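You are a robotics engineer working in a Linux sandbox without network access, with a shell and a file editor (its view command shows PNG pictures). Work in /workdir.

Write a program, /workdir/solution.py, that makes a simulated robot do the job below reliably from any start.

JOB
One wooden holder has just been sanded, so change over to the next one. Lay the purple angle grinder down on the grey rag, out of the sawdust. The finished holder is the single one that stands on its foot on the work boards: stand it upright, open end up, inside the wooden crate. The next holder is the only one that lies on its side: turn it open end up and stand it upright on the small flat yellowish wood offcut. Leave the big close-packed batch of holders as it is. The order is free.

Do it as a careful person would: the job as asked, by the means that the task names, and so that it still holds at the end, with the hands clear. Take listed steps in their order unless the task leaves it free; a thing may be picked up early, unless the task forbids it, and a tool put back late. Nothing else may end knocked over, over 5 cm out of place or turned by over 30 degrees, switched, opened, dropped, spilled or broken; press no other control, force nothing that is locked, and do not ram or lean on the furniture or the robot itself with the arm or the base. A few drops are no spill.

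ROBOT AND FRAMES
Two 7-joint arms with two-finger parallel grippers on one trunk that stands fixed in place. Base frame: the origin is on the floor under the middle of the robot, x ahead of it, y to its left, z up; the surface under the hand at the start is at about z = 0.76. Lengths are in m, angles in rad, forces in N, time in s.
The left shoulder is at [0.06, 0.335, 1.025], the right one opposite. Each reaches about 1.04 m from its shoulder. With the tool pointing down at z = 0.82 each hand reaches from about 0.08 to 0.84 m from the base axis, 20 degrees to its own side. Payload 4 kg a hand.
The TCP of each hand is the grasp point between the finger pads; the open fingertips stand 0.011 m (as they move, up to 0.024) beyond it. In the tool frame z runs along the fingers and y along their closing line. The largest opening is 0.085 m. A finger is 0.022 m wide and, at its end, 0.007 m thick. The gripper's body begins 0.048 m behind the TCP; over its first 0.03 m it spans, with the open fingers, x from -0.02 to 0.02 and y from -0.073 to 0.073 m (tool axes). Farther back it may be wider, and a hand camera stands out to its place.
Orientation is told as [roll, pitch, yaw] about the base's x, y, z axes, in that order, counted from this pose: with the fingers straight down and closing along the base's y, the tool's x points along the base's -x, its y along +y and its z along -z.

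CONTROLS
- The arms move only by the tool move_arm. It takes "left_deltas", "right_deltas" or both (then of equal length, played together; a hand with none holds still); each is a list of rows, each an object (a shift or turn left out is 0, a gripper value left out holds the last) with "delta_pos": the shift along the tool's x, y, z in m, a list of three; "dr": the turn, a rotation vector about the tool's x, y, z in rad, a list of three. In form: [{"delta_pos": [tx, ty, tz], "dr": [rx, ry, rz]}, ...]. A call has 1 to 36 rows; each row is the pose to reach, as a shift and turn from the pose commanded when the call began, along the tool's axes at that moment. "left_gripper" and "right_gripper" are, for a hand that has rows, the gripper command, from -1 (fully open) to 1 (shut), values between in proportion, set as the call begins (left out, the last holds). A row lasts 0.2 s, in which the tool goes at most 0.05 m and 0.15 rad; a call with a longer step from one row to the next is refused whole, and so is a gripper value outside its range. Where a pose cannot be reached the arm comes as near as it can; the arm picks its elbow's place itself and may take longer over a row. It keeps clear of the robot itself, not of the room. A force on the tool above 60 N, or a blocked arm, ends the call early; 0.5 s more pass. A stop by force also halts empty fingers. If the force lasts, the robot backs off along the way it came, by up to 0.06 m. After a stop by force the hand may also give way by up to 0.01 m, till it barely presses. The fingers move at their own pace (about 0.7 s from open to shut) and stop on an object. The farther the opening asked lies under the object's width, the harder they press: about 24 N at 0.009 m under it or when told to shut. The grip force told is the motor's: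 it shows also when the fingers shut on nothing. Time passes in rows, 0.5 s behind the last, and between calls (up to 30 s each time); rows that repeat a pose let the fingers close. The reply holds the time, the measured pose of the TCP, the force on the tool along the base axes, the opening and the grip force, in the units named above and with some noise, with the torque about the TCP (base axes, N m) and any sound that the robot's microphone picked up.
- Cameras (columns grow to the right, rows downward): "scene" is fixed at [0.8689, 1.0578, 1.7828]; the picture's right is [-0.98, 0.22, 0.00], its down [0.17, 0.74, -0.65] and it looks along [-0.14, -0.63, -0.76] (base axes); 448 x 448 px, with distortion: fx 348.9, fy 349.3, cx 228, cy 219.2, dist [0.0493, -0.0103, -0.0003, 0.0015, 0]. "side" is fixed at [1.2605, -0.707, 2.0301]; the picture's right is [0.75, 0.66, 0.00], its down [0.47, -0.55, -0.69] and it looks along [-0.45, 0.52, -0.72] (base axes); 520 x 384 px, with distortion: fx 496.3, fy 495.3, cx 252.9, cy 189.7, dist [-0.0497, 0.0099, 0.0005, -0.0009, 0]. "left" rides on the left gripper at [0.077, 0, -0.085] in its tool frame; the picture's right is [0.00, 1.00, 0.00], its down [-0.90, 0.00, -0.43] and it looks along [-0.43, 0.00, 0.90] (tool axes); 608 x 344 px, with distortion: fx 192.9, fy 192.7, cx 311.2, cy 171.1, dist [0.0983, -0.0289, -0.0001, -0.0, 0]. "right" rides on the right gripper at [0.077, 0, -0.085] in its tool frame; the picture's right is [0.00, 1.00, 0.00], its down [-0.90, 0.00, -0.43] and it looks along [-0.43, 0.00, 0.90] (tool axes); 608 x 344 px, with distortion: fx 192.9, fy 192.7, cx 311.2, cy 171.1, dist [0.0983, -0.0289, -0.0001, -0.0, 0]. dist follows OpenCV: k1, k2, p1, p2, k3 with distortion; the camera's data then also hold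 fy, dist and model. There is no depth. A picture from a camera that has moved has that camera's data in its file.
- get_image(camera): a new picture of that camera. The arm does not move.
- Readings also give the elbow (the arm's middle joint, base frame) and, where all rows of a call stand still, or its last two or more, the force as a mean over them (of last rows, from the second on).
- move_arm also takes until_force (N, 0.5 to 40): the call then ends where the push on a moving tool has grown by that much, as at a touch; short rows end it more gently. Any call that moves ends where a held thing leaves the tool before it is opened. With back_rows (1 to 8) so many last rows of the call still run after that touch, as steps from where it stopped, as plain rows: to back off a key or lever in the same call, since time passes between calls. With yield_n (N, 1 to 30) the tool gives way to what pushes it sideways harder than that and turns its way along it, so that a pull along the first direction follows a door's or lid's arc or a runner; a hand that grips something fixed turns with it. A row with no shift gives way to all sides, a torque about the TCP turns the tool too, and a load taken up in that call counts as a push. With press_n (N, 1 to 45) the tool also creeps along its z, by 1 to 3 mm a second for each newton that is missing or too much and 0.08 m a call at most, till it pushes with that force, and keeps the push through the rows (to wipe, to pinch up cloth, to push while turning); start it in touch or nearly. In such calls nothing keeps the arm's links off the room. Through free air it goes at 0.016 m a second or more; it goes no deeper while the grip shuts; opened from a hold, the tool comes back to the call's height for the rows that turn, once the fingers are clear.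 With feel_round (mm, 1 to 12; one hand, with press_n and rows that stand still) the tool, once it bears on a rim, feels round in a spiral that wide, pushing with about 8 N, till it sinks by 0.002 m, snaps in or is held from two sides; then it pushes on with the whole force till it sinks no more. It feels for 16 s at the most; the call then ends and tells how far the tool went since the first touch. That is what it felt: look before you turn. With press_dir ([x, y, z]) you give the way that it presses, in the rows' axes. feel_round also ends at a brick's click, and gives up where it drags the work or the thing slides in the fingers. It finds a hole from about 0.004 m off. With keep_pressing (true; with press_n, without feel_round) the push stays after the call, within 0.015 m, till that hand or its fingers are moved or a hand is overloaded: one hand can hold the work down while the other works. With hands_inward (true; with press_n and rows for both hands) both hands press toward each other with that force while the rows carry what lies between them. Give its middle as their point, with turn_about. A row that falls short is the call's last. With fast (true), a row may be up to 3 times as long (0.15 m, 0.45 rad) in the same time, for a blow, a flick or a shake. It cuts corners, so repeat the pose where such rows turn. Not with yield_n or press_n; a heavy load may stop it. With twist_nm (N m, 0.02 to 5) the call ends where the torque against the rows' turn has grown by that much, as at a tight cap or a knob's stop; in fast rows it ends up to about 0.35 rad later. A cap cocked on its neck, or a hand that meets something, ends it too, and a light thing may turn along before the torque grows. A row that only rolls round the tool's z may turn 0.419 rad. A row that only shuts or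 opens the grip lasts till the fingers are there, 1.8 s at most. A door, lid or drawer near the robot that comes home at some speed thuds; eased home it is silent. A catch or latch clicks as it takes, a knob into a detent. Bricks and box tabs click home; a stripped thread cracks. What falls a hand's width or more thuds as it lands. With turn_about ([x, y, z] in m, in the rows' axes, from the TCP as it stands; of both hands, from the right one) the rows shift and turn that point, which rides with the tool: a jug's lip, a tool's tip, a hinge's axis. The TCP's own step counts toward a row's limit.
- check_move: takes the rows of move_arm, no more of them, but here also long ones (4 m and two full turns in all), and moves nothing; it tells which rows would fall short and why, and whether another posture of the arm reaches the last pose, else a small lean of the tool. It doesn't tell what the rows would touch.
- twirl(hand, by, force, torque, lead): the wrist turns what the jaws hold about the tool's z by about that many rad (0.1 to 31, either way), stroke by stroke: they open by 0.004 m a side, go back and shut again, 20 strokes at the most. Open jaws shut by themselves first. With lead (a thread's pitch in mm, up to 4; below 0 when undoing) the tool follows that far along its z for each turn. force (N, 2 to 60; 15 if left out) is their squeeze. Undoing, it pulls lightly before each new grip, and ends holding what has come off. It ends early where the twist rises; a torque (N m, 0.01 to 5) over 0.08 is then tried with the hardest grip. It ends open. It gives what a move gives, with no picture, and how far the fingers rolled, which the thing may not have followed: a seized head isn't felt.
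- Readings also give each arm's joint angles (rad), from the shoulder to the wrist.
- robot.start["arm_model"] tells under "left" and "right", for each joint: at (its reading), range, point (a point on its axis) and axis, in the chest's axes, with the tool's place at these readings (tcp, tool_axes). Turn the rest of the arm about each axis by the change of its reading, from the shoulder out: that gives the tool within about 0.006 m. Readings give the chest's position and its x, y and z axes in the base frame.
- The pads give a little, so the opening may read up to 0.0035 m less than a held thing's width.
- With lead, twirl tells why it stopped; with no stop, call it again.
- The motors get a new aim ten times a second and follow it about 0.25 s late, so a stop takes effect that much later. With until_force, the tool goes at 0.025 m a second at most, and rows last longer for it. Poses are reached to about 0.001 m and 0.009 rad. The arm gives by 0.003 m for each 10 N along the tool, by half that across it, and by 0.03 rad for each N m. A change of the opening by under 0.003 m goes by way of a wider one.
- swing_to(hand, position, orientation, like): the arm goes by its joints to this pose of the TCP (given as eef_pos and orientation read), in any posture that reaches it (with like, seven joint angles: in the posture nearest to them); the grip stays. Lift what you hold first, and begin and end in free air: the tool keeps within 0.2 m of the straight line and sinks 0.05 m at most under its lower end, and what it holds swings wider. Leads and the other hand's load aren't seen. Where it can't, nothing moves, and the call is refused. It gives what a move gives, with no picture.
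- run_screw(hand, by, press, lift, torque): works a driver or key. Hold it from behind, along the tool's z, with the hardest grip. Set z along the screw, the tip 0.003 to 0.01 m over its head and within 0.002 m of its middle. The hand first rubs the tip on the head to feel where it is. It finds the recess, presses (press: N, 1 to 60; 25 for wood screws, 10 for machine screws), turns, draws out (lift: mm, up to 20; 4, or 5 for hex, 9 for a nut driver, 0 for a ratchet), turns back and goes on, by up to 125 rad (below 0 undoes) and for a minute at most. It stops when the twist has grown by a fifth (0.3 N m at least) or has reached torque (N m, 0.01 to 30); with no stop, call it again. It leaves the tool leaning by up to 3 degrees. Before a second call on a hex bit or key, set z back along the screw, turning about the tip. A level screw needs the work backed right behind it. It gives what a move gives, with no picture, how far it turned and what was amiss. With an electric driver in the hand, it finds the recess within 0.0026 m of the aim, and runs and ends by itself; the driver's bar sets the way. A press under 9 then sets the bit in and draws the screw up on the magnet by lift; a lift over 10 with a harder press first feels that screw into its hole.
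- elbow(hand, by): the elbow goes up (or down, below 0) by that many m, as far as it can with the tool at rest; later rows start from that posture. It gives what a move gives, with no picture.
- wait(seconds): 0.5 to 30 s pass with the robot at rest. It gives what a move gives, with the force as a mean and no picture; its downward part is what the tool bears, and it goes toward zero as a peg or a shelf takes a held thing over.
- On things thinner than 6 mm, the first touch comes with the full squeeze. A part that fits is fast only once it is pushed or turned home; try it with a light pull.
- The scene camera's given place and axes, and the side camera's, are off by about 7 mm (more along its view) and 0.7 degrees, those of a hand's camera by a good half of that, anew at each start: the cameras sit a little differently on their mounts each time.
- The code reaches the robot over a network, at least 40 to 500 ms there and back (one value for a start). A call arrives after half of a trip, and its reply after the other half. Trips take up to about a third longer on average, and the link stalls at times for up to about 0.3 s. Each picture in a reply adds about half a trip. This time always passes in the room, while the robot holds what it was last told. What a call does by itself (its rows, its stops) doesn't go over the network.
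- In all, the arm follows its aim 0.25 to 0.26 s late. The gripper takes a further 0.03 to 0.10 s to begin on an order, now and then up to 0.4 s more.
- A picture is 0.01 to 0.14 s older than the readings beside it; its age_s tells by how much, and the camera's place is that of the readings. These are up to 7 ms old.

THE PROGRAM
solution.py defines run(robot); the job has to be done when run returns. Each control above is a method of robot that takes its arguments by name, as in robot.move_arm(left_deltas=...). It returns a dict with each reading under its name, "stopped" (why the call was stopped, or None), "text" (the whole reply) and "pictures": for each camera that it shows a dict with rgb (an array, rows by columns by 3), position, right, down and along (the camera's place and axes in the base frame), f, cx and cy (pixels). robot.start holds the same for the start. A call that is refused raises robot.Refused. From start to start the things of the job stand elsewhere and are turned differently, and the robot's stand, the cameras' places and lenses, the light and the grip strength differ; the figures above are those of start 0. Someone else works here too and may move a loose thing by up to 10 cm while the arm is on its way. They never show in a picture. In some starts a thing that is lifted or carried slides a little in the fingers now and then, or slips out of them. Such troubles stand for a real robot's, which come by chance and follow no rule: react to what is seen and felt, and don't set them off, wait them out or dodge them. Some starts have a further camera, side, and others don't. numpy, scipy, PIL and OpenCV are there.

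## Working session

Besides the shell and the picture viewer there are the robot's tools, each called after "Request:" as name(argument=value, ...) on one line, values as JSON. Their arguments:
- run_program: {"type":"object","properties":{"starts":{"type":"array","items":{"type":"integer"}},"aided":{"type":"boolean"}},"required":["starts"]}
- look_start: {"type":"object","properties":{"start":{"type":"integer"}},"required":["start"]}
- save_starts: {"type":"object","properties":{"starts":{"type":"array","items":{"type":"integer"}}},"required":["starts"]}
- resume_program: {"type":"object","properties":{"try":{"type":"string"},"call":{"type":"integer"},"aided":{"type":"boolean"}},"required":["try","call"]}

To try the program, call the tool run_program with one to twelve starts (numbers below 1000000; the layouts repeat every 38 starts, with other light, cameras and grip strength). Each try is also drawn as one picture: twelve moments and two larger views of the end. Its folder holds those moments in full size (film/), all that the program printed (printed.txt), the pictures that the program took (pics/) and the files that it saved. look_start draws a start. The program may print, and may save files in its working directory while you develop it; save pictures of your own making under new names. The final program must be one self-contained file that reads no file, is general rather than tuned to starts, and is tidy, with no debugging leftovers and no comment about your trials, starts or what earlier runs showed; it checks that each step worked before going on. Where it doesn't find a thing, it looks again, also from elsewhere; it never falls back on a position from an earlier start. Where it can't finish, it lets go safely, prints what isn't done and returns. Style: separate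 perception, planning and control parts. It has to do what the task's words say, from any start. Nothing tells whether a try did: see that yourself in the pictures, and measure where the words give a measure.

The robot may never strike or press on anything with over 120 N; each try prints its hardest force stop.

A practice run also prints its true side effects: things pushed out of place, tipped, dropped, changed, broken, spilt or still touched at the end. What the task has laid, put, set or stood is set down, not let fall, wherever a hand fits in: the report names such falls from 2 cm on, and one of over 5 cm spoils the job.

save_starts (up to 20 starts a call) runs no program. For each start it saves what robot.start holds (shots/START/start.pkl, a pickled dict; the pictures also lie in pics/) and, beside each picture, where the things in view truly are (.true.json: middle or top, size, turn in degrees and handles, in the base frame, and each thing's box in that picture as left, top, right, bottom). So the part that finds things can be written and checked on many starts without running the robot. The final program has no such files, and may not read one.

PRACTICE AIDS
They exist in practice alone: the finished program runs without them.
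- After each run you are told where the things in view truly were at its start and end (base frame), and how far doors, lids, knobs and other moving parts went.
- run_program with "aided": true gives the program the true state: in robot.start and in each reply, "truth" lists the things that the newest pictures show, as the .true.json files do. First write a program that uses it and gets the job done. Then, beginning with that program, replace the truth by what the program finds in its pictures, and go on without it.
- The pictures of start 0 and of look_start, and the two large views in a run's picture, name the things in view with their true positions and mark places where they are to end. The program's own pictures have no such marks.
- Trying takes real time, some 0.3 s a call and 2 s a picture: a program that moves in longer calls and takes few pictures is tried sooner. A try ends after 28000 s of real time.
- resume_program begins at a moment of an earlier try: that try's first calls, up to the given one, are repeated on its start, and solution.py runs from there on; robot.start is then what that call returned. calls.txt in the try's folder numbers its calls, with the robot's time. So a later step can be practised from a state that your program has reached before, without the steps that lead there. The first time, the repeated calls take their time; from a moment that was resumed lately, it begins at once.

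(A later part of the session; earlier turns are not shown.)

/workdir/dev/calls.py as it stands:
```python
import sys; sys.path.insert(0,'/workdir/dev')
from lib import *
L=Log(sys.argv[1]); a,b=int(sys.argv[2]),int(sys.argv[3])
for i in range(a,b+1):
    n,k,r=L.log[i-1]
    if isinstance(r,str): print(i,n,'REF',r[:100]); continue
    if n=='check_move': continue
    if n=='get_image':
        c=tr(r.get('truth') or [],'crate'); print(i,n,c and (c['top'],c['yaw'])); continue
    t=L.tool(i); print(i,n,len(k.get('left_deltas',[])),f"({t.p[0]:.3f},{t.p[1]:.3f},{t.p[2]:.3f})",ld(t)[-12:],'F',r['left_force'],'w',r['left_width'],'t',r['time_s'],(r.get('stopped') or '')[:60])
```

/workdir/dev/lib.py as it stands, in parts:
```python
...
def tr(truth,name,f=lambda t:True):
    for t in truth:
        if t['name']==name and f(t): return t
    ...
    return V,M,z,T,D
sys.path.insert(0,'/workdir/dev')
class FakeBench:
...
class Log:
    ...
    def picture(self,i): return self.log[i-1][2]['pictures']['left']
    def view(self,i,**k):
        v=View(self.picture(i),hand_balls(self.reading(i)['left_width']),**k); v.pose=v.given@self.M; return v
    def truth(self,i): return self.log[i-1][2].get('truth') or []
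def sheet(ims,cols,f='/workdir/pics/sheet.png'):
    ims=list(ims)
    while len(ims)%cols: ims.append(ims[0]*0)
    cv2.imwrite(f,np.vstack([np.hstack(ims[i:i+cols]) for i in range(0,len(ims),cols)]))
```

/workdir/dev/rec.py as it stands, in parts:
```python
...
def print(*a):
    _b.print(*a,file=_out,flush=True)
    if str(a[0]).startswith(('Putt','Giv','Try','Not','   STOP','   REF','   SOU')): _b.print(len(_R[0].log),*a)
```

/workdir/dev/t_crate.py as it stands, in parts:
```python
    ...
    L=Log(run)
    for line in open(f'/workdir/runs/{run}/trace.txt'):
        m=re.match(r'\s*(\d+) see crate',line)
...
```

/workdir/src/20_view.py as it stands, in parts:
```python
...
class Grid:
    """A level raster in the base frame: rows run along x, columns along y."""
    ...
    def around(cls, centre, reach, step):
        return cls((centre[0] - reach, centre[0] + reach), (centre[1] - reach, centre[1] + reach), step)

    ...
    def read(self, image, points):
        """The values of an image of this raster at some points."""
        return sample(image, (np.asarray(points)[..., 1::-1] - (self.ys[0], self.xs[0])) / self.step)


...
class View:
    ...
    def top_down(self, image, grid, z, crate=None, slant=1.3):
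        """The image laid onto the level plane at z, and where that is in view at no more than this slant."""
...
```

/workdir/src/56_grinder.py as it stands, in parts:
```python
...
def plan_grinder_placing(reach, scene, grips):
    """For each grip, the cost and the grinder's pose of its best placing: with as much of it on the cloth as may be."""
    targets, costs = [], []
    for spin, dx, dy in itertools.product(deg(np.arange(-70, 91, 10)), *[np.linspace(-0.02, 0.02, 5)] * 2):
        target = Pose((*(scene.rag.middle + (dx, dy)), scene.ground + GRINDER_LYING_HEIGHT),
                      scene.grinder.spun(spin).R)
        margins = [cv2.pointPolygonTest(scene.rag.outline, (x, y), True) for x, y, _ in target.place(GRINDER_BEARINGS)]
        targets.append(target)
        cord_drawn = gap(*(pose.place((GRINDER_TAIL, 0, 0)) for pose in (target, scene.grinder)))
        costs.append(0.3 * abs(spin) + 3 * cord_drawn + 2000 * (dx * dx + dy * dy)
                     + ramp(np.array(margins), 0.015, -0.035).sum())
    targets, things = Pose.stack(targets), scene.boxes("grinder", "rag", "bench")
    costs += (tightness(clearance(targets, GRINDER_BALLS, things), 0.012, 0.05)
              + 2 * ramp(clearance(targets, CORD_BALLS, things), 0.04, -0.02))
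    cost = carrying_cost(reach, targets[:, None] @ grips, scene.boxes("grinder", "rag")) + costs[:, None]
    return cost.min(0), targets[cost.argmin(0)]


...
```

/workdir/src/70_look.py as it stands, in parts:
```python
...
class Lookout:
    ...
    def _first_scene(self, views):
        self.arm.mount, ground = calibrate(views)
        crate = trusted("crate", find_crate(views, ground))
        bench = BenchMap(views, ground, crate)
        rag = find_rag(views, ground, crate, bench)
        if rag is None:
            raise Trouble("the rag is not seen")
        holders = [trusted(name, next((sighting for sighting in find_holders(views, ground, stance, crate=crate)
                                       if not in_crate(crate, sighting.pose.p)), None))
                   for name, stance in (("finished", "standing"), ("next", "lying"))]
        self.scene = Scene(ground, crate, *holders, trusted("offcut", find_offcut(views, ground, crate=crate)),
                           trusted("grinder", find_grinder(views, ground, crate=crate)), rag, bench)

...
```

Request:
run_program(starts=[4,10,20,25,17,15], aided=true)

```text
start 4: the program ran to its end; ended at 558 s after 329 calls; force stops 0; side effects: none; picture: runs/017_start4/film.png
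truly, at the start (base frame, m): angle grinder middle [0.814, 0.013, 0.816], turned -4.0 degrees; grey rag middle [0.65, 0.239, 0.795]; rough wooden holder middle [0.859, 0.193, 0.841], turned -52.0 degrees; crate top [1.042, 0.579, 0.794], turned 105.0 degrees; rough wooden holder middle [0.685, 0.87, 0.814], turned -160.0 degrees; wood offcut middle [0.45, 0.657, 0.793], turned -62.0 degrees; sanded wooden holder middle [0.506, -0.485, 0.819], turned 0.0 degrees; sanded wooden holder middle [0.503, -0.404, 0.819], turned 91.0 degrees; sanded wooden holder middle [0.579, -0.411, 0.819], turned -180.0 degrees; sanded wooden holder middle [0.583, -0.487, 0.819], turned -90.0 degrees; sanded wooden holder middle [0.434, -0.476, 0.819], turned 0.0 degrees; sanded wooden holder middle [0.431, -0.39, 0.819], turned -89.0 degrees; sanded wooden holder middle [0.511, -0.563, 0.819], turned -91.0 degrees; sanded wooden holder middle [0.503, -0.324, 0.819], turned 179.0 degrees; sanded wooden holder middle [0.438, -0.557, 0.819], turned -90.0 degrees; sanded wooden holder middle [0.59, -0.57, 0.819], turned 180.0 degrees
truly, at the end (base frame, m): angle grinder middle [0.649, 0.217, 0.817], turned 42.0 degrees; grey rag middle [0.648, 0.238, 0.791]; rough wooden holder middle [1.069, 0.538, 0.853], turned -117.0 degrees; crate top [1.042, 0.574, 0.794], turned 102.0 degrees; rough wooden holder middle [0.45, 0.654, 0.863], turned -153.0 degrees; wood offcut middle [0.45, 0.657, 0.793], turned -62.0 degrees; sanded wooden holder middle [0.434, -0.476, 0.819], turned 0.0 degrees; sanded wooden holder middle [0.506, -0.485, 0.819], turned 0.0 degrees; sanded wooden holder middle [0.431, -0.39, 0.819], turned -89.0 degrees; sanded wooden holder middle [0.503, -0.404, 0.819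], turned 91.0 degrees; sanded wooden holder middle [0.438, -0.557, 0.819], turned -90.0 degrees; sanded wooden holder middle [0.511, -0.563, 0.819], turned -91.0 degrees; sanded wooden holder middle [0.583, -0.487, 0.819], turned -90.0 degrees; sanded wooden holder middle [0.579, -0.411, 0.819], turned -180.0 degrees; sanded wooden holder middle [0.503, -0.324, 0.819], turned 179.0 degrees; sanded wooden holder middle [0.435, -0.634, 0.819], turned 89.0 degrees
truly, parts that move: sanding pad turns from 0 (shut) to 360 (open) degrees: -0 at the start, -188.1 to -0 on the way, -188.1 at the end; grinder switch slides from 0 (shut) to 12 (open) mm: -0 at the start, -0 to -0 on the way, -0 at the end; speed dial turns from 0 (shut) to 180 (open) degrees: 90 at the start, 90 to 90 on the way, 90 at the end; spindle lock button slides from 0 (shut) to 4 (open) mm: -0 at the start, -0 to -0 on the way, -0 at the end

start 10: the program ran to its end; ended at 546 s after 257 calls; force stops 0; side effects: none; picture: runs/017_start10/film.png
truly, at the start (base frame, m): angle grinder middle [0.764, -0.038, 0.816], turned -4.0 degrees; grey rag middle [0.6, 0.189, 0.795]; rough wooden holder middle [0.901, 0.179, 0.841], turned 112.0 degrees; crate top [0.738, 0.538, 0.794], turned 9.0 degrees; rough wooden holder middle [0.635, 0.82, 0.814], turned -160.0 degrees; wood offcut middle [0.391, 0.444, 0.793], turned -144.0 degrees; wooden crate middle [0.738, 0.538, 0.887], turned 9.0 degrees; speed dial middle [0.689, -0.068, 0.807], turned to 90.0 degrees (shut 0.0, open 180.0)
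truly, at the end (base frame, m): angle grinder middle [0.604, 0.184, 0.816], turned 35.0 degrees; grey rag middle [0.599, 0.189, 0.79]; rough wooden holder middle [0.754, 0.56, 0.853], turned 144.0 degrees; crate top [0.738, 0.538, 0.794], turned 9.0 degrees; rough wooden holder middle [0.386, 0.455, 0.863], turned 34.0 degrees; wood offcut middle [0.391, 0.444, 0.793], turned -144.0 degrees; sanded wooden holder middle [0.453, -0.454, 0.819], turned 91.0 degrees; sanded wooden holder middle [0.381, -0.44, 0.819], turned -89.0 degrees; sanded wooden holder middle [0.456, -0.535, 0.819], turned 0.0 degrees; sanded wooden holder middle [0.529, -0.461, 0.819], turned -180.0 degrees; sanded wooden holder middle [0.453, -0.374, 0.819], turned 179.0 degrees; sanded wooden holder middle [0.384, -0.526, 0.819], turned 0.0 degrees; sanded wooden holder middle [0.533, -0.537, 0.819], turned -90.0 degrees; sanded wooden holder middle [0.461, -0.613, 0.819], turned -91.0 degrees; sanded wooden holder middle [0.605, -0.452, 0.819], turned -90.0 degrees; sanded wooden holder middle [0.388, -0.607, 0.819], turned -90.0 degrees
truly, parts that move: speed dial turns from 0 (shut) to 180 (open) degrees: 90 at the start, 90 to 90 on the way, 90 at the end; sanding pad turns from 0 (shut) to 360 (open) degrees: -0 at the start, -106.5 to 0.4 on the way, -106.5 at the end; grinder switch slides from 0 (shut) to 12 (open) mm: -0 at the start, -0 to -0 on the way, -0 at the end; spindle lock button slides from 0 (shut) to 4 (open) mm: -0 at the start, -0 to -0 on the way, -0 at the end

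start 20: the program ran to its end; ended at 511 s after 291 calls; force stops 0; side effects: none; picture: runs/017_start20/film.png
truly, at the start (base frame, m): angle grinder middle [0.764, -0.038, 0.816], turned -4.0 degrees; grey rag middle [0.6, 0.189, 0.795]; rough wooden holder middle [0.901, 0.11, 0.841], turned 68.0 degrees; crate top [0.933, 0.705, 0.794], turned 4.0 degrees; rough wooden holder middle [0.635, 0.82, 0.814], turned -160.0 degrees; wood offcut middle [0.552, 0.607, 0.793], turned 123.0 degrees; speed dial middle [0.689, -0.068, 0.807], turned to 90.0 degrees (shut 0.0, open 180.0)
truly, at the end (base frame, m): angle grinder middle [0.605, 0.195, 0.817], turned -72.0 degrees; grey rag middle [0.626, 0.227, 0.791]; rough wooden holder middle [0.951, 0.704, 0.853], turned 113.0 degrees; crate top [0.933, 0.705, 0.794], turned 4.0 degrees; rough wooden holder middle [0.555, 0.608, 0.863], turned 160.0 degrees; wood offcut middle [0.552, 0.607, 0.793], turned 123.0 degrees; sanded wooden holder middle [0.453, -0.454, 0.819], turned 91.0 degrees; sanded wooden holder middle [0.381, -0.44, 0.819], turned -89.0 degrees; sanded wooden holder middle [0.456, -0.535, 0.819], turned 0.0 degrees; sanded wooden holder middle [0.529, -0.461, 0.819], turned -180.0 degrees; sanded wooden holder middle [0.453, -0.374, 0.819], turned 179.0 degrees; sanded wooden holder middle [0.384, -0.526, 0.819], turned 0.0 degrees; sanded wooden holder middle [0.533, -0.537, 0.819], turned -90.0 degrees; sanded wooden holder middle [0.461, -0.613, 0.819], turned -91.0 degrees; sanded wooden holder middle [0.605, -0.452, 0.819], turned -90.0 degrees; sanded wooden holder middle [0.388, -0.607, 0.819], turned -90.0 degrees
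truly, parts that move: speed dial turns from 0 (shut) to 180 (open) degrees: 90 at the start, 90 to 90 on the way, 90 at the end; sanding pad turns from 0 (shut) to 360 (open) degrees: -0 at the start, -168.3 to -0 on the way, -168.3 at the end; grinder switch slides from 0 (shut) to 12 (open) mm: -0 at the start, -0 to -0 on the way, -0 at the end; spindle lock button slides from 0 (shut) to 4 (open) mm: -0 at the start, -0 to -0 on the way, -0 at the end
41 Trying again for the finished holder in the crate: the finished holder is no longer where it was.

start 25: the program ran to its end; ended at 893 s after 427 calls; force stops 0; side effects: none; picture: runs/017_start25/film.png
truly, at the start (base frame, m): angle grinder middle [0.764, -0.038, 0.816], turned -4.0 degrees; grey rag middle [0.6, 0.189, 0.795]; rough wooden holder middle [1.06, 0.198, 0.841], turned 68.0 degrees; crate top [0.905, 0.527, 0.794], turned 0.0 degrees; rough wooden holder middle [0.635, 0.82, 0.814], turned -160.0 degrees; wood offcut middle [0.492, 0.569, 0.793], turned 8.0 degrees; sanded wooden holder middle [0.529, -0.461, 0.819], turned -180.0 degrees; sanded wooden holder middle [0.453, -0.454, 0.819], turned 91.0 degrees; sanded wooden holder middle [0.533, -0.537, 0.819], turned -90.0 degrees; sanded wooden holder middle [0.456, -0.535, 0.819], turned 0.0 degrees; sanded wooden holder middle [0.605, -0.452, 0.819], turned -90.0 degrees; sanded wooden holder middle [0.611, -0.533, 0.819], turned 0.0 degrees; sanded wooden holder middle [0.453, -0.374, 0.819], turned 179.0 degrees; sanded wooden holder middle [0.381, -0.44, 0.819], turned -89.0 degrees; sanded wooden holder middle [0.384, -0.526, 0.819], turned 0.0 degrees; sanded wooden holder middle [0.461, -0.613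, 0.819], turned -91.0 degrees
truly, at the end (base frame, m): angle grinder middle [0.611, 0.19, 0.818], turned -65.0 degrees; grey rag middle [0.601, 0.198, 0.788]; rough wooden holder middle [0.924, 0.545, 0.853], turned 123.0 degrees; crate top [0.905, 0.527, 0.794], turned 0.0 degrees; rough wooden holder middle [0.494, 0.557, 0.863], turned -173.0 degrees; wood offcut middle [0.492, 0.569, 0.793], turned 8.0 degrees; sanded wooden holder middle [0.453, -0.454, 0.819], turned 91.0 degrees; sanded wooden holder middle [0.381, -0.44, 0.819], turned -89.0 degrees; sanded wooden holder middle [0.456, -0.535, 0.819], turned 0.0 degrees; sanded wooden holder middle [0.529, -0.461, 0.819], turned -180.0 degrees; sanded wooden holder middle [0.453, -0.374, 0.819], turned 179.0 degrees; sanded wooden holder middle [0.384, -0.526, 0.819], turned 0.0 degrees; sanded wooden holder middle [0.533, -0.537, 0.819], turned -90.0 degrees; sanded wooden holder middle [0.461, -0.613, 0.819], turned -91.0 degrees; sanded wooden holder middle [0.605, -0.452, 0.819], turned -90.0 degrees; sanded wooden holder middle [0.388, -0.607, 0.819], turned -90.0 degrees
truly, parts that move: sanding pad turns from 0 (shut) to 360 (open) degrees: -0 at the start, -158.7 to -0 on the way, -158.4 at the end; grinder switch slides from 0 (shut) to 12 (open) mm: -0 at the start, -0 to -0 on the way, -0 at the end; speed dial turns from 0 (shut) to 180 (open) degrees: 90 at the start, 90 to 90 on the way, 90 at the end; spindle lock button slides from 0 (shut) to 4 (open) mm: -0 at the start, -0 to -0 on the way, -0 at the end
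52 Trying again for the finished holder in the crate: the holder cannot be put there as it is held.
138    REFUSED swing_to it found no way there; nothing moved
141    REFUSED swing_to it found no way there; nothing moved
142    REFUSED swing_to it found no way there; nothing moved
205 Trying again for the next holder on the offcut: the holder has slid to the ends of the fingers.
251 Trying again for the next holder on the offcut: the holder's seat in the fingers is not seen.
253    STOP 253 move_arm stopped in row 1 (left hand): the held thing left the tool; the commanded pose is now the measured one

start 17: the program ran to its end; ended at 615 s after 368 calls; force stops 0; side effects: none; picture: runs/017_start17/film.png
truly, at the start (base frame, m): angle grinder middle [0.764, -0.037, 0.816], turned -4.0 degrees; grey rag middle [0.6, 0.189, 0.795]; rough wooden holder middle [1.011, 0.115, 0.841], turned -107.0 degrees; crate top [0.983, 0.581, 0.794], turned -105.0 degrees; rough wooden holder middle [0.635, 0.82, 0.814], turned -160.0 degrees; wood offcut middle [0.414, 0.643, 0.793], turned -54.0 degrees; sanded wooden holder middle [0.529, -0.461, 0.819], turned -180.0 degrees; sanded wooden holder middle [0.453, -0.454, 0.819], turned 91.0 degrees; sanded wooden holder middle [0.533, -0.537, 0.819], turned -90.0 degrees; sanded wooden holder middle [0.456, -0.535, 0.819], turned 0.0 degrees; sanded wooden holder middle [0.605, -0.452, 0.819], turned -90.0 degrees; sanded wooden holder middle [0.453, -0.374, 0.819], turned 179.0 degrees; sanded wooden holder middle [0.611, -0.533, 0.819], turned 0.0 degrees; sanded wooden holder middle [0.381, -0.44, 0.819], turned -89.0 degrees; sanded wooden holder middle [0.384, -0.526, 0.819], turned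 0.0 degrees; sanded wooden holder middle [0.461, -0.613, 0.819], turned -91.0 degrees
truly, at the end (base frame, m): angle grinder middle [0.601, 0.19, 0.818], turned -83.0 degrees; grey rag middle [0.611, 0.211, 0.789]; rough wooden holder middle [0.968, 0.542, 0.853], turned -75.0 degrees; crate top [0.981, 0.582, 0.794], turned -106.0 degrees; rough wooden holder middle [0.417, 0.638, 0.863], turned -150.0 degrees; wood offcut middle [0.414, 0.643, 0.793], turned -54.0 degrees; sanded wooden holder middle [0.453, -0.454, 0.819], turned 91.0 degrees; sanded wooden holder middle [0.381, -0.44, 0.819], turned -89.0 degrees; sanded wooden holder middle [0.456, -0.535, 0.819], turned 0.0 degrees; sanded wooden holder middle [0.529, -0.461, 0.819], turned -180.0 degrees; sanded wooden holder middle [0.453, -0.374, 0.819], turned 179.0 degrees; sanded wooden holder middle [0.384, -0.526, 0.819], turned 0.0 degrees; sanded wooden holder middle [0.533, -0.537, 0.819], turned -90.0 degrees; sanded wooden holder middle [0.461, -0.613, 0.819], turned -91.0 degrees; sanded wooden holder middle [0.605, -0.452, 0.819], turned -90.0 degrees; sanded wooden holder middle [0.388, -0.607, 0.819], turned -90.0 degrees
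truly, parts that move: sanding pad turns from 0 (shut) to 360 (open) degrees: -0 at the start, -183.2 to 0.1 on the way, -182.1 at the end; grinder switch slides from 0 (shut) to 12 (open) mm: -0 at the start, -0 to -0 on the way, -0 at the end; speed dial turns from 0 (shut) to 180 (open) degrees: 90 at the start, 90 to 90 on the way, 90 at the end; spindle lock button slides from 0 (shut) to 4 (open) mm: -0 at the start, -0 to -0 on the way, -0 at the end
94 Trying again for the finished holder in the crate: the holder cannot be put there as it is held.

start 15: the program ran to its end; ended at 447 s after 266 calls; force stops 0; side effects: none; picture: runs/017_start15/film.png
truly, at the start (base frame, m): angle grinder middle [0.764, -0.038, 0.816], turned -4.0 degrees; grey rag middle [0.6, 0.189, 0.795]; rough wooden holder middle [0.877, 0.132, 0.841], turned 39.0 degrees; crate top [0.925, 0.457, 0.794], turned 102.0 degrees; rough wooden holder middle [0.635, 0.82, 0.814], turned -160.0 degrees; wood offcut middle [0.361, 0.374, 0.793], turned 131.0 degrees; sanded wooden holder middle [0.381, -0.44, 0.819], turned -89.0 degrees; sanded wooden holder middle [0.453, -0.454, 0.819], turned 91.0 degrees; sanded wooden holder middle [0.384, -0.526, 0.819], turned 0.0 degrees; sanded wooden holder middle [0.453, -0.374, 0.819], turned 179.0 degrees; sanded wooden holder middle [0.456, -0.535, 0.819], turned 0.0 degrees; sanded wooden holder middle [0.529, -0.461, 0.819], turned -180.0 degrees; sanded wooden holder middle [0.388, -0.607, 0.819], turned -90.0 degrees; sanded wooden holder middle [0.533, -0.537, 0.819], turned -90.0 degrees; sanded wooden holder middle [0.461, -0.613, 0.819], turned -91.0 degrees; sanded wooden holder middle [0.605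, -0.452, 0.819], turned -90.0 degrees
truly, at the end (base frame, m): angle grinder middle [0.612, 0.175, 0.817], turned -58.0 degrees; grey rag middle [0.603, 0.202, 0.789]; rough wooden holder middle [0.932, 0.415, 0.853], turned 77.0 degrees; crate top [0.925, 0.457, 0.794], turned 102.0 degrees; rough wooden holder middle [0.361, 0.384, 0.863], turned 19.0 degrees; wood offcut middle [0.361, 0.374, 0.793], turned 131.0 degrees; sanded wooden holder middle [0.453, -0.454, 0.819], turned 91.0 degrees; sanded wooden holder middle [0.381, -0.44, 0.819], turned -89.0 degrees; sanded wooden holder middle [0.456, -0.535, 0.819], turned 0.0 degrees; sanded wooden holder middle [0.529, -0.461, 0.819], turned -180.0 degrees; sanded wooden holder middle [0.453, -0.374, 0.819], turned 179.0 degrees; sanded wooden holder middle [0.384, -0.526, 0.819], turned 0.0 degrees; sanded wooden holder middle [0.533, -0.537, 0.819], turned -90.0 degrees; sanded wooden holder middle [0.461, -0.613, 0.819], turned -91.0 degrees; sanded wooden holder middle [0.605, -0.452, 0.819], turned -90.0 degrees; sanded wooden holder middle [0.388, -0.607, 0.819], turned -90.0 degrees
truly, parts that move: sanding pad turns from 0 (shut) to 360 (open) degrees: -0 at the start, -183.3 to 0.2 on the way, -183.3 at the end; grinder switch slides from 0 (shut) to 12 (open) mm: -0 at the start, -0 to -0 on the way, -0 at the end; speed dial turns from 0 (shut) to 180 (open) degrees: 90 at the start, 90 to 90 on the way, 90 at the end; spindle lock button slides from 0 (shut) to 4 (open) mm: -0 at the start, -0 to -0 on the way, -0 at the end
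40 Trying again for the finished holder in the crate: the finished holder is no longer where it was.
```

```bash
cd /workdir && python3 - <<'E'
import sys; sys.path.insert(0,'/workdir/dev')
from lib import *
ims=[]
for run in ('017_start20','017_start17','017_start4','017_start10'):
    L=Log(run); lines=open(f'runs/{run}/trace.txt').read().split('\n')
    ns=[int(l.split()[0]) for l in lines if 'find_rag' in l]
    for n in ns[-2:]:
        v=L.view([i for i in L.pics if i<=n][-2]); G=Grid.around(tr(L.start['truth'],'grey rag')['centre'],0.24,0.0015)
        im,ok=v.top_down(v.rgb,G,L.z+0.01); im=np.ascontiguousarray((im*ok[...,None])[::-1,::-1,::-1]).astype(np.uint8); cv2.putText(im,f'{run} {n}',(3,12),0,0.45,(0,255,255)); ims.append(im[:320,:320])
    print(run,[ (i,tr(L.truth(i),'grey rag')['centre']) for i in L.pics if tr(L.truth(i),'grey rag') and i>ns[-2]-12])
sheet(ims[0::2]+ims[1::2],4)
E
```

```text
017_start20 [(219, [0.6, 0.189, 0.795]), (228, [0.6, 0.189, 0.795]), (234, [0.6, 0.189, 0.795]), (253, [0.626, 0.227, 0.791]), (258, [0.626, 0.227, 0.791]), (269, [0.626, 0.227, 0.791]), (272, [0.626, 0.227, 0.791]), (279, [0.626, 0.227, 0.791]), (284, [0.626, 0.227, 0.791]), (287, [0.626, 0.227, 0.791])]
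017_start17 [(295, [0.6, 0.189, 0.795]), (302, [0.6, 0.189, 0.795]), (311, [0.6, 0.189, 0.795]), (327, [0.611, 0.211, 0.789]), (331, [0.611, 0.211, 0.789]), (342, [0.611, 0.211, 0.789]), (345, [0.611, 0.211, 0.789]), (352, [0.611, 0.211, 0.789]), (359, [0.611, 0.211, 0.789]), (364, [0.611, 0.211, 0.789])]
017_start4 [(261, [0.65, 0.239, 0.795]), (264, [0.65, 0.239, 0.795]), (271, [0.65, 0.239, 0.795]), (278, [0.65, 0.239, 0.795]), (294, [0.648, 0.238, 0.791]), (298, [0.648, 0.238, 0.791]), (310, [0.648, 0.238, 0.791]), (313, [0.648, 0.238, 0.791]), (319, [0.648, 0.238, 0.791]), (324, [0.648, 0.238, 0.791]), (327, [0.648, 0.238, 0.791])]
017_start10 [(196, [0.6, 0.189, 0.795]), (201, [0.6, 0.189, 0.795]), (204, [0.6, 0.189, 0.795]), (210, [0.6, 0.189, 0.795]), (225, [0.599, 0.189, 0.79]), (230, [0.599, 0.189, 0.79]), (235, [0.599, 0.189, 0.79]), (240, [0.599, 0.189, 0.79]), (244, [0.599, 0.189, 0.79]), (248, [0.599, 0.189, 0.79]), (253, [0.599, 0.189, 0.79])]
```

View /workdir/pics/sheet.png

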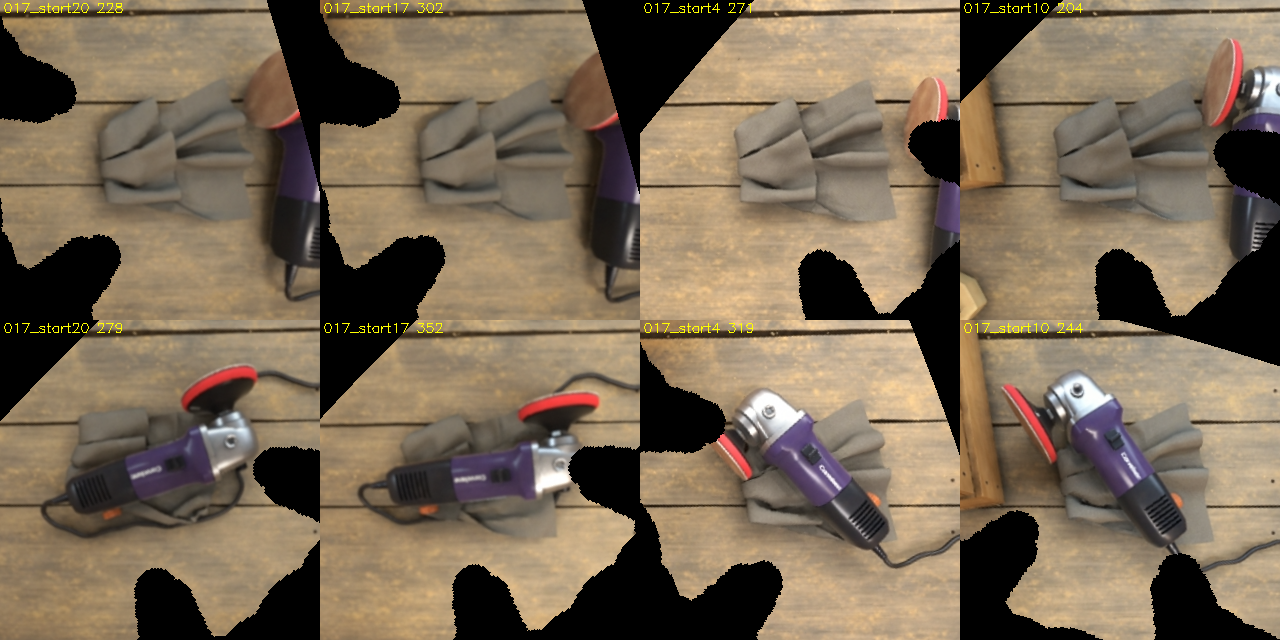

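```bash
cd /workdir && sed -i 's/costs.append(0.3 \* abs(spin) + 3 \* cord_drawn/costs.append(0.2 * abs(spin) + 15 * cord_drawn/; s/"""For each grip, the cost and the grinder.s pose of its best placing: with as much of it on the cloth as may be."""/"""For each grip, the cost and the grinder'"'"'s pose of its best placing.\n\n    As much of it as may be lies on the cloth. Its tail stays on the side it comes from, or the cord would sweep the rag."""/' src/56_grinder.py; awk '!($1+0>0) || ($1>=36 && $1<=330)' runs/017_start25/trace.txt | cut -c1-135;  awk '!($1+0>0) || ($1>=60 && $1<=100)' runs/017_start17/trace.txt | cut -c1-135
```

```text
  37 see crate 0.52 [0.903 0.525 0.784] err[-2, -2, -10] tilt 0/None
  37 find_rag [0.608 0.188] area 0.037
  37 see finished 0.59 [1.06  0.196 0.843] err[0, -2, 2] tilt 0/0
  37 see next 0.56 [0.635 0.819 0.816] err[0, -1, 2] tilt 87/87
  37 see offcut 0.79 [0.494 0.566 0.784] err[3, -3, -9] tilt 0/0
  37 see grinder 0.71 [ 0.76  -0.04   0.818] err[-4, -2, 2] tilt 10/97
  37 plan_holder (1.050,0.201,0.878 h-18 l65^) skew 4 -> [0.936 0.212 0.843] rest
  46 track 0.61 d[-1, 0, 0] err[-1, -2, 2] tilt 0/0
  48 feel_towards False left 1mm (1.050,0.200,0.878 h-18 l65^)
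  49 grasp 0.0706
  52 find 0.24 d[12, -4, -11] 40deg err[15, 5, 21] tilt 41/15
Trying again for the finished holder in the crate: the holder cannot be put there as it is held.
  70 track 0.51 d[0, 2, 0] err[-2, 0, -10] tilt 0/None
  89 see finished 0.58 [0.852 0.11  0.816] err[1, -2, 2] tilt 87/87
  89 plan_holder (0.832,0.125,0.826 h-35 l23^) skew 0 -> [0.584 0.404 0.816] rest
  97 track 0.54 d[-1, 0, 0] err[0, -1, 2] tilt 87/87
  99 feel_towards False left 1mm (0.830,0.126,0.825 h-36 l23^)
 100 grasp 0.0629
 103 find 0.60 d[0, 0, 0] 0deg err[1, -1, 2] tilt 87/87
 115 find 0.44 d[0, 0, 1] 0deg err[0, 0, 2] tilt 87/87
 117 feel_towards True left 19mm (0.584,0.378,0.826 h90 l23^)
 120 track 0.47 d[2, 0, 0] err[2, 0, 2] tilt 87/87
 120 plan_holder (0.586,0.446,0.818 h-90 l42v) skew 0 -> [0.923 0.524 0.855] place
 128 track 0.53 d[0, 1, 0] err[2, 1, 2] tilt 87/87
 130 feel_towards False left 2mm (0.586,0.445,0.817 h-90 l42v)
 131 grasp 0.0746
 134 find 0.49 d[0, 0, 0] 0deg err[1, 3, 2] tilt 87/87
   CHECK 135 row 17, 18 (row 17: joint 6 at its end (1 is at the shoulder); short by 0.016 m and 0.035 rad; no clear posture reaches th
   REFUSED swing_to it found no way there; nothing moved
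   REFUSED swing_to it found no way there; nothing moved
   REFUSED swing_to it found no way there; nothing moved
 145 swing (0.450,0.460,1.200 h0 l30^)
 150 find 0.37 d[5, 4, 4] 1deg err[0, -1, 9] tilt 1/3
 151 track 0.45 d[0, 0, 0] err[-2, -2, -10] tilt 0/None
 157 find 0.41 d[0, 0, 0] 0deg err[0, -1, 8] tilt 0/2
 159 feel_towards True left 26mm (0.919,0.541,0.900 h31 l43^)
 162 track 0.52 d[1, -1, 0] err[0, -2, 2] tilt 0/0
 162 plan_holder (0.642,0.800,0.815 h110 l23^) skew 0 -> [0.52  0.82  0.816] rest
 172 track 0.49 d[1, 2, 0] err[1, 1, 2] tilt 87/87
 174 feel_towards False left 2mm (0.644,0.802,0.816 h110 l23^)
 175 grasp 0.0636
 178 find 0.47 d[0, -1, -2] 2deg err[0, -1, 1] tilt 89/87
 182 find 0.48 d[-1, 1, 0] 1deg err[1, 0, 1] tilt 86/85
 184 feel_towards True left 17mm (0.535,0.806,0.818 h135 l24^)
 187 track 0.49 d[1, 1, 0] err[0, 1, 2] tilt 87/87
 187 plan_holder (0.500,0.842,0.817 h-45 l7^) skew 0 -> [0.494 0.566 0.865] place
 199 track 0.49 d[-1, -1, 0] err[-2, 0, 2] tilt 87/87
 201 feel_towards False left 1mm (0.497,0.841,0.817 h-44 l7^)
 202 grasp 0.0727
 205 find 0.51 d[0, 0, -26] 0deg err[0, 1, 3] tilt 87/87
Trying again for the next holder on the offcut: the holder has slid to the ends of the fingers.
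 206 feel_towards True left 63mm (0.498,0.841,0.847 h-43 l7^)
 213 track 0.79 d[-1, 0, 0] err[2, -3, -9] tilt 0/0
 232 see next 0.53 [0.52  0.818 0.816] err[-1, -1, 2] tilt 87/87
 232 plan_holder (0.499,0.839,0.817 h-44 l7^) skew 0 -> [0.494 0.566 0.865] place
 238 track 0.50 d[-1, 0, 0] err[-2, -1, 2] tilt 87/87
 240 feel_towards False left 1mm (0.497,0.838,0.817 h-45 l7^)
 241 grasp 0.0728
 244 find 0.55 d[0, 0, -2] 0deg err[-1, 0, 1] tilt 87/87
 251 find 0.01 d[2, -2, -3] 6deg err[44, -59, 98] tilt 61/87
Trying again for the next holder on the offcut: the holder's seat in the fingers is not seen.
   STOP 253 move_arm stopped in row 1 (left hand): the held thing left the tool; the commanded pose is now the measured one
 259 track 0.80 d[1, 0, 0] err[3, -4, -9] tilt 0/0
 272 see next 0.56 [0.415 0.413 0.816] err[-1, -1, 2] tilt 87/87
 272 plan_holder (0.398,0.438,0.817 h-55 l7^) skew 0 -> [0.495 0.565 0.865] place
 281 track 0.48 d[-1, 1, 0] err[-2, 0, 2] tilt 87/87
 283 feel_towards False left 2mm (0.398,0.438,0.817 h-55 l7^)
 284 grasp 0.0737
 287 find 0.57 d[1, -1, -1] 2deg err[0, 0, 3] tilt 89/88
 290 find 0.46 d[-1, 1, -1] 1deg err[0, -1, 2] tilt 56/54
 291 track 0.71 d[0, -4, 0] err[3, -8, -9] tilt 0/0
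 299 find 0.39 d[0, 2, 3] 6deg err[1, 1, 3] tilt 6/3
 303 find 0.41 d[0, 3, 3] 1deg err[0, 1, 3] tilt 0/4
 305 feel_towards True left 21mm (0.495,0.552,0.890 h98 l78v)
 308 track 0.34 d[-2, -1, 0] err[-1, 3, 2] tilt 0/0
 308 plan_grinder (0.770,-0.041,0.818 h-7 l20^) -> [ 0.562 -0.013  0.818] slide
 318 track 0.62 d[-1, -2, 0] err[-6, -3, 2] tilt 10/97
 320 feel_towards False left 1mm (0.770,-0.042,0.819 h-7 l20^)
 321 grasp 0.0652
  72 see crate 0.47 [0.896 0.599 0.784] err[-4, -2, -10] tilt 0/None
  72 plan_holder (1.001,0.118,0.880 h-18 l55^) skew 0 -> [0.904 0.18  0.843] rest
  81 track 0.46 d[-1, 0, 0] err[-2, 0, 2] tilt 0/0
  83 feel_towards False left 1mm (1.000,0.117,0.879 h-18 l55^)
  84 grasp 0.0688
  87 find 0.63 d[1, 0, -2] 0deg err[-1, 0, 0] tilt 0/0
  94 find 0.44 d[10, -6, -20] 25deg err[-3, 2, 7] tilt 25/24
Trying again for the finished holder in the crate: the holder cannot be put there as it is held.
  98 find 0.39 d[-1, 0, -3] 0deg err[-11, 6, 5] tilt 0/11
 100 feel_towards True left 25mm (0.846,0.209,0.916 h-30 l29^)
```

```bash
cd /workdir && python3 dev/calls.py 017_start25 49 69 | cut -c1-170; python3 - <<'E'
import sys; sys.path.insert(0,'/workdir/dev')
from lib import *
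L=Log('017_start25'); print(L.pics[8:16])
for i in L.pics[9:13]: print(i,[ (t['centre'],t['tilt'],t['yaw']) for t in L.truth(i) if t['name'].startswith('rough')])
sheet([L.picture(i)['rgb'][...,::-1] for i in L.pics[9:13]],2)
E
```

```text
49 move_arm 5 (1.050,0.200,0.878) 8 h-18 l65^) F [0.2, 0.2, 0.5] w 0.0706 t 125.7 
50 get_image ([0.905, 0.527, 0.794], 0.0)
51 move_arm 5 (1.050,0.199,0.913) 1 h-18 l65^) F [0.7, 0.1, 2.5] w 0.0588 t 128.7 
52 get_image ([0.905, 0.527, 0.794], 0.0)
54 move_arm 4 (1.050,0.200,0.929) 3 h-18 l65^) F [-0.9, 0.0, -1.4] w 0.0057 t 136.0 
56 move_arm 15 (0.850,0.143,0.932) 3 h-30 l25^) F [0.7, 0.0, -1.5] w 0.0057 t 140.5 
58 move_arm 3 (0.852,0.142,0.923) 2 h-31 l25^) F [1.0, -0.3, -0.7] w 0.0057 t 142.7 
60 move_arm 5 (0.852,0.142,0.923) 2 h-30 l25^) F [0.3, 0.6, 0.6] w 0.0852 t 145.9 
62 move_arm 7 (0.830,0.143,1.043) 4 h-30 l25^) F [0.4, 0.6, 0.4] w 0.0849 t 149.1 
64 move_arm 10 (0.794,0.365,1.097) 0 h-29 l35^) F [0.2, -0.6, -0.1] w 0.0849 t 152.7 
65 elbow 0 (0.794,0.365,1.098) 0 h-29 l35^) F [-0.6, -0.2, -0.4] w 0.0849 t 154.3 
67 move_arm 10 (0.752,0.585,1.147) 5 h-27 l45^) F [-0.9, 0.1, 0.4] w 0.0852 t 157.7 
69 move_arm 3 (0.756,0.583,1.150) 5 h-27 l45^) F [0.7, -0.2, -0.3] w 0.0849 t 159.9 
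[46, 50, 52, 70, 75, 84, 89, 97]
50 [([1.06, 0.196, 0.841], 0, 69.0), ([0.635, 0.82, 0.814], 87, -160.0)]
52 [([1.057, 0.186, 0.846], 15, 71.0), ([0.635, 0.82, 0.814], 87, -160.0)]
70 [([0.851, 0.112, 0.814], 87, 55.0), ([0.635, 0.82, 0.814], 87, -160.0)]
75 [([0.851, 0.112, 0.814], 87, 55.0), ([0.635, 0.82, 0.814], 87, -160.0)]
```

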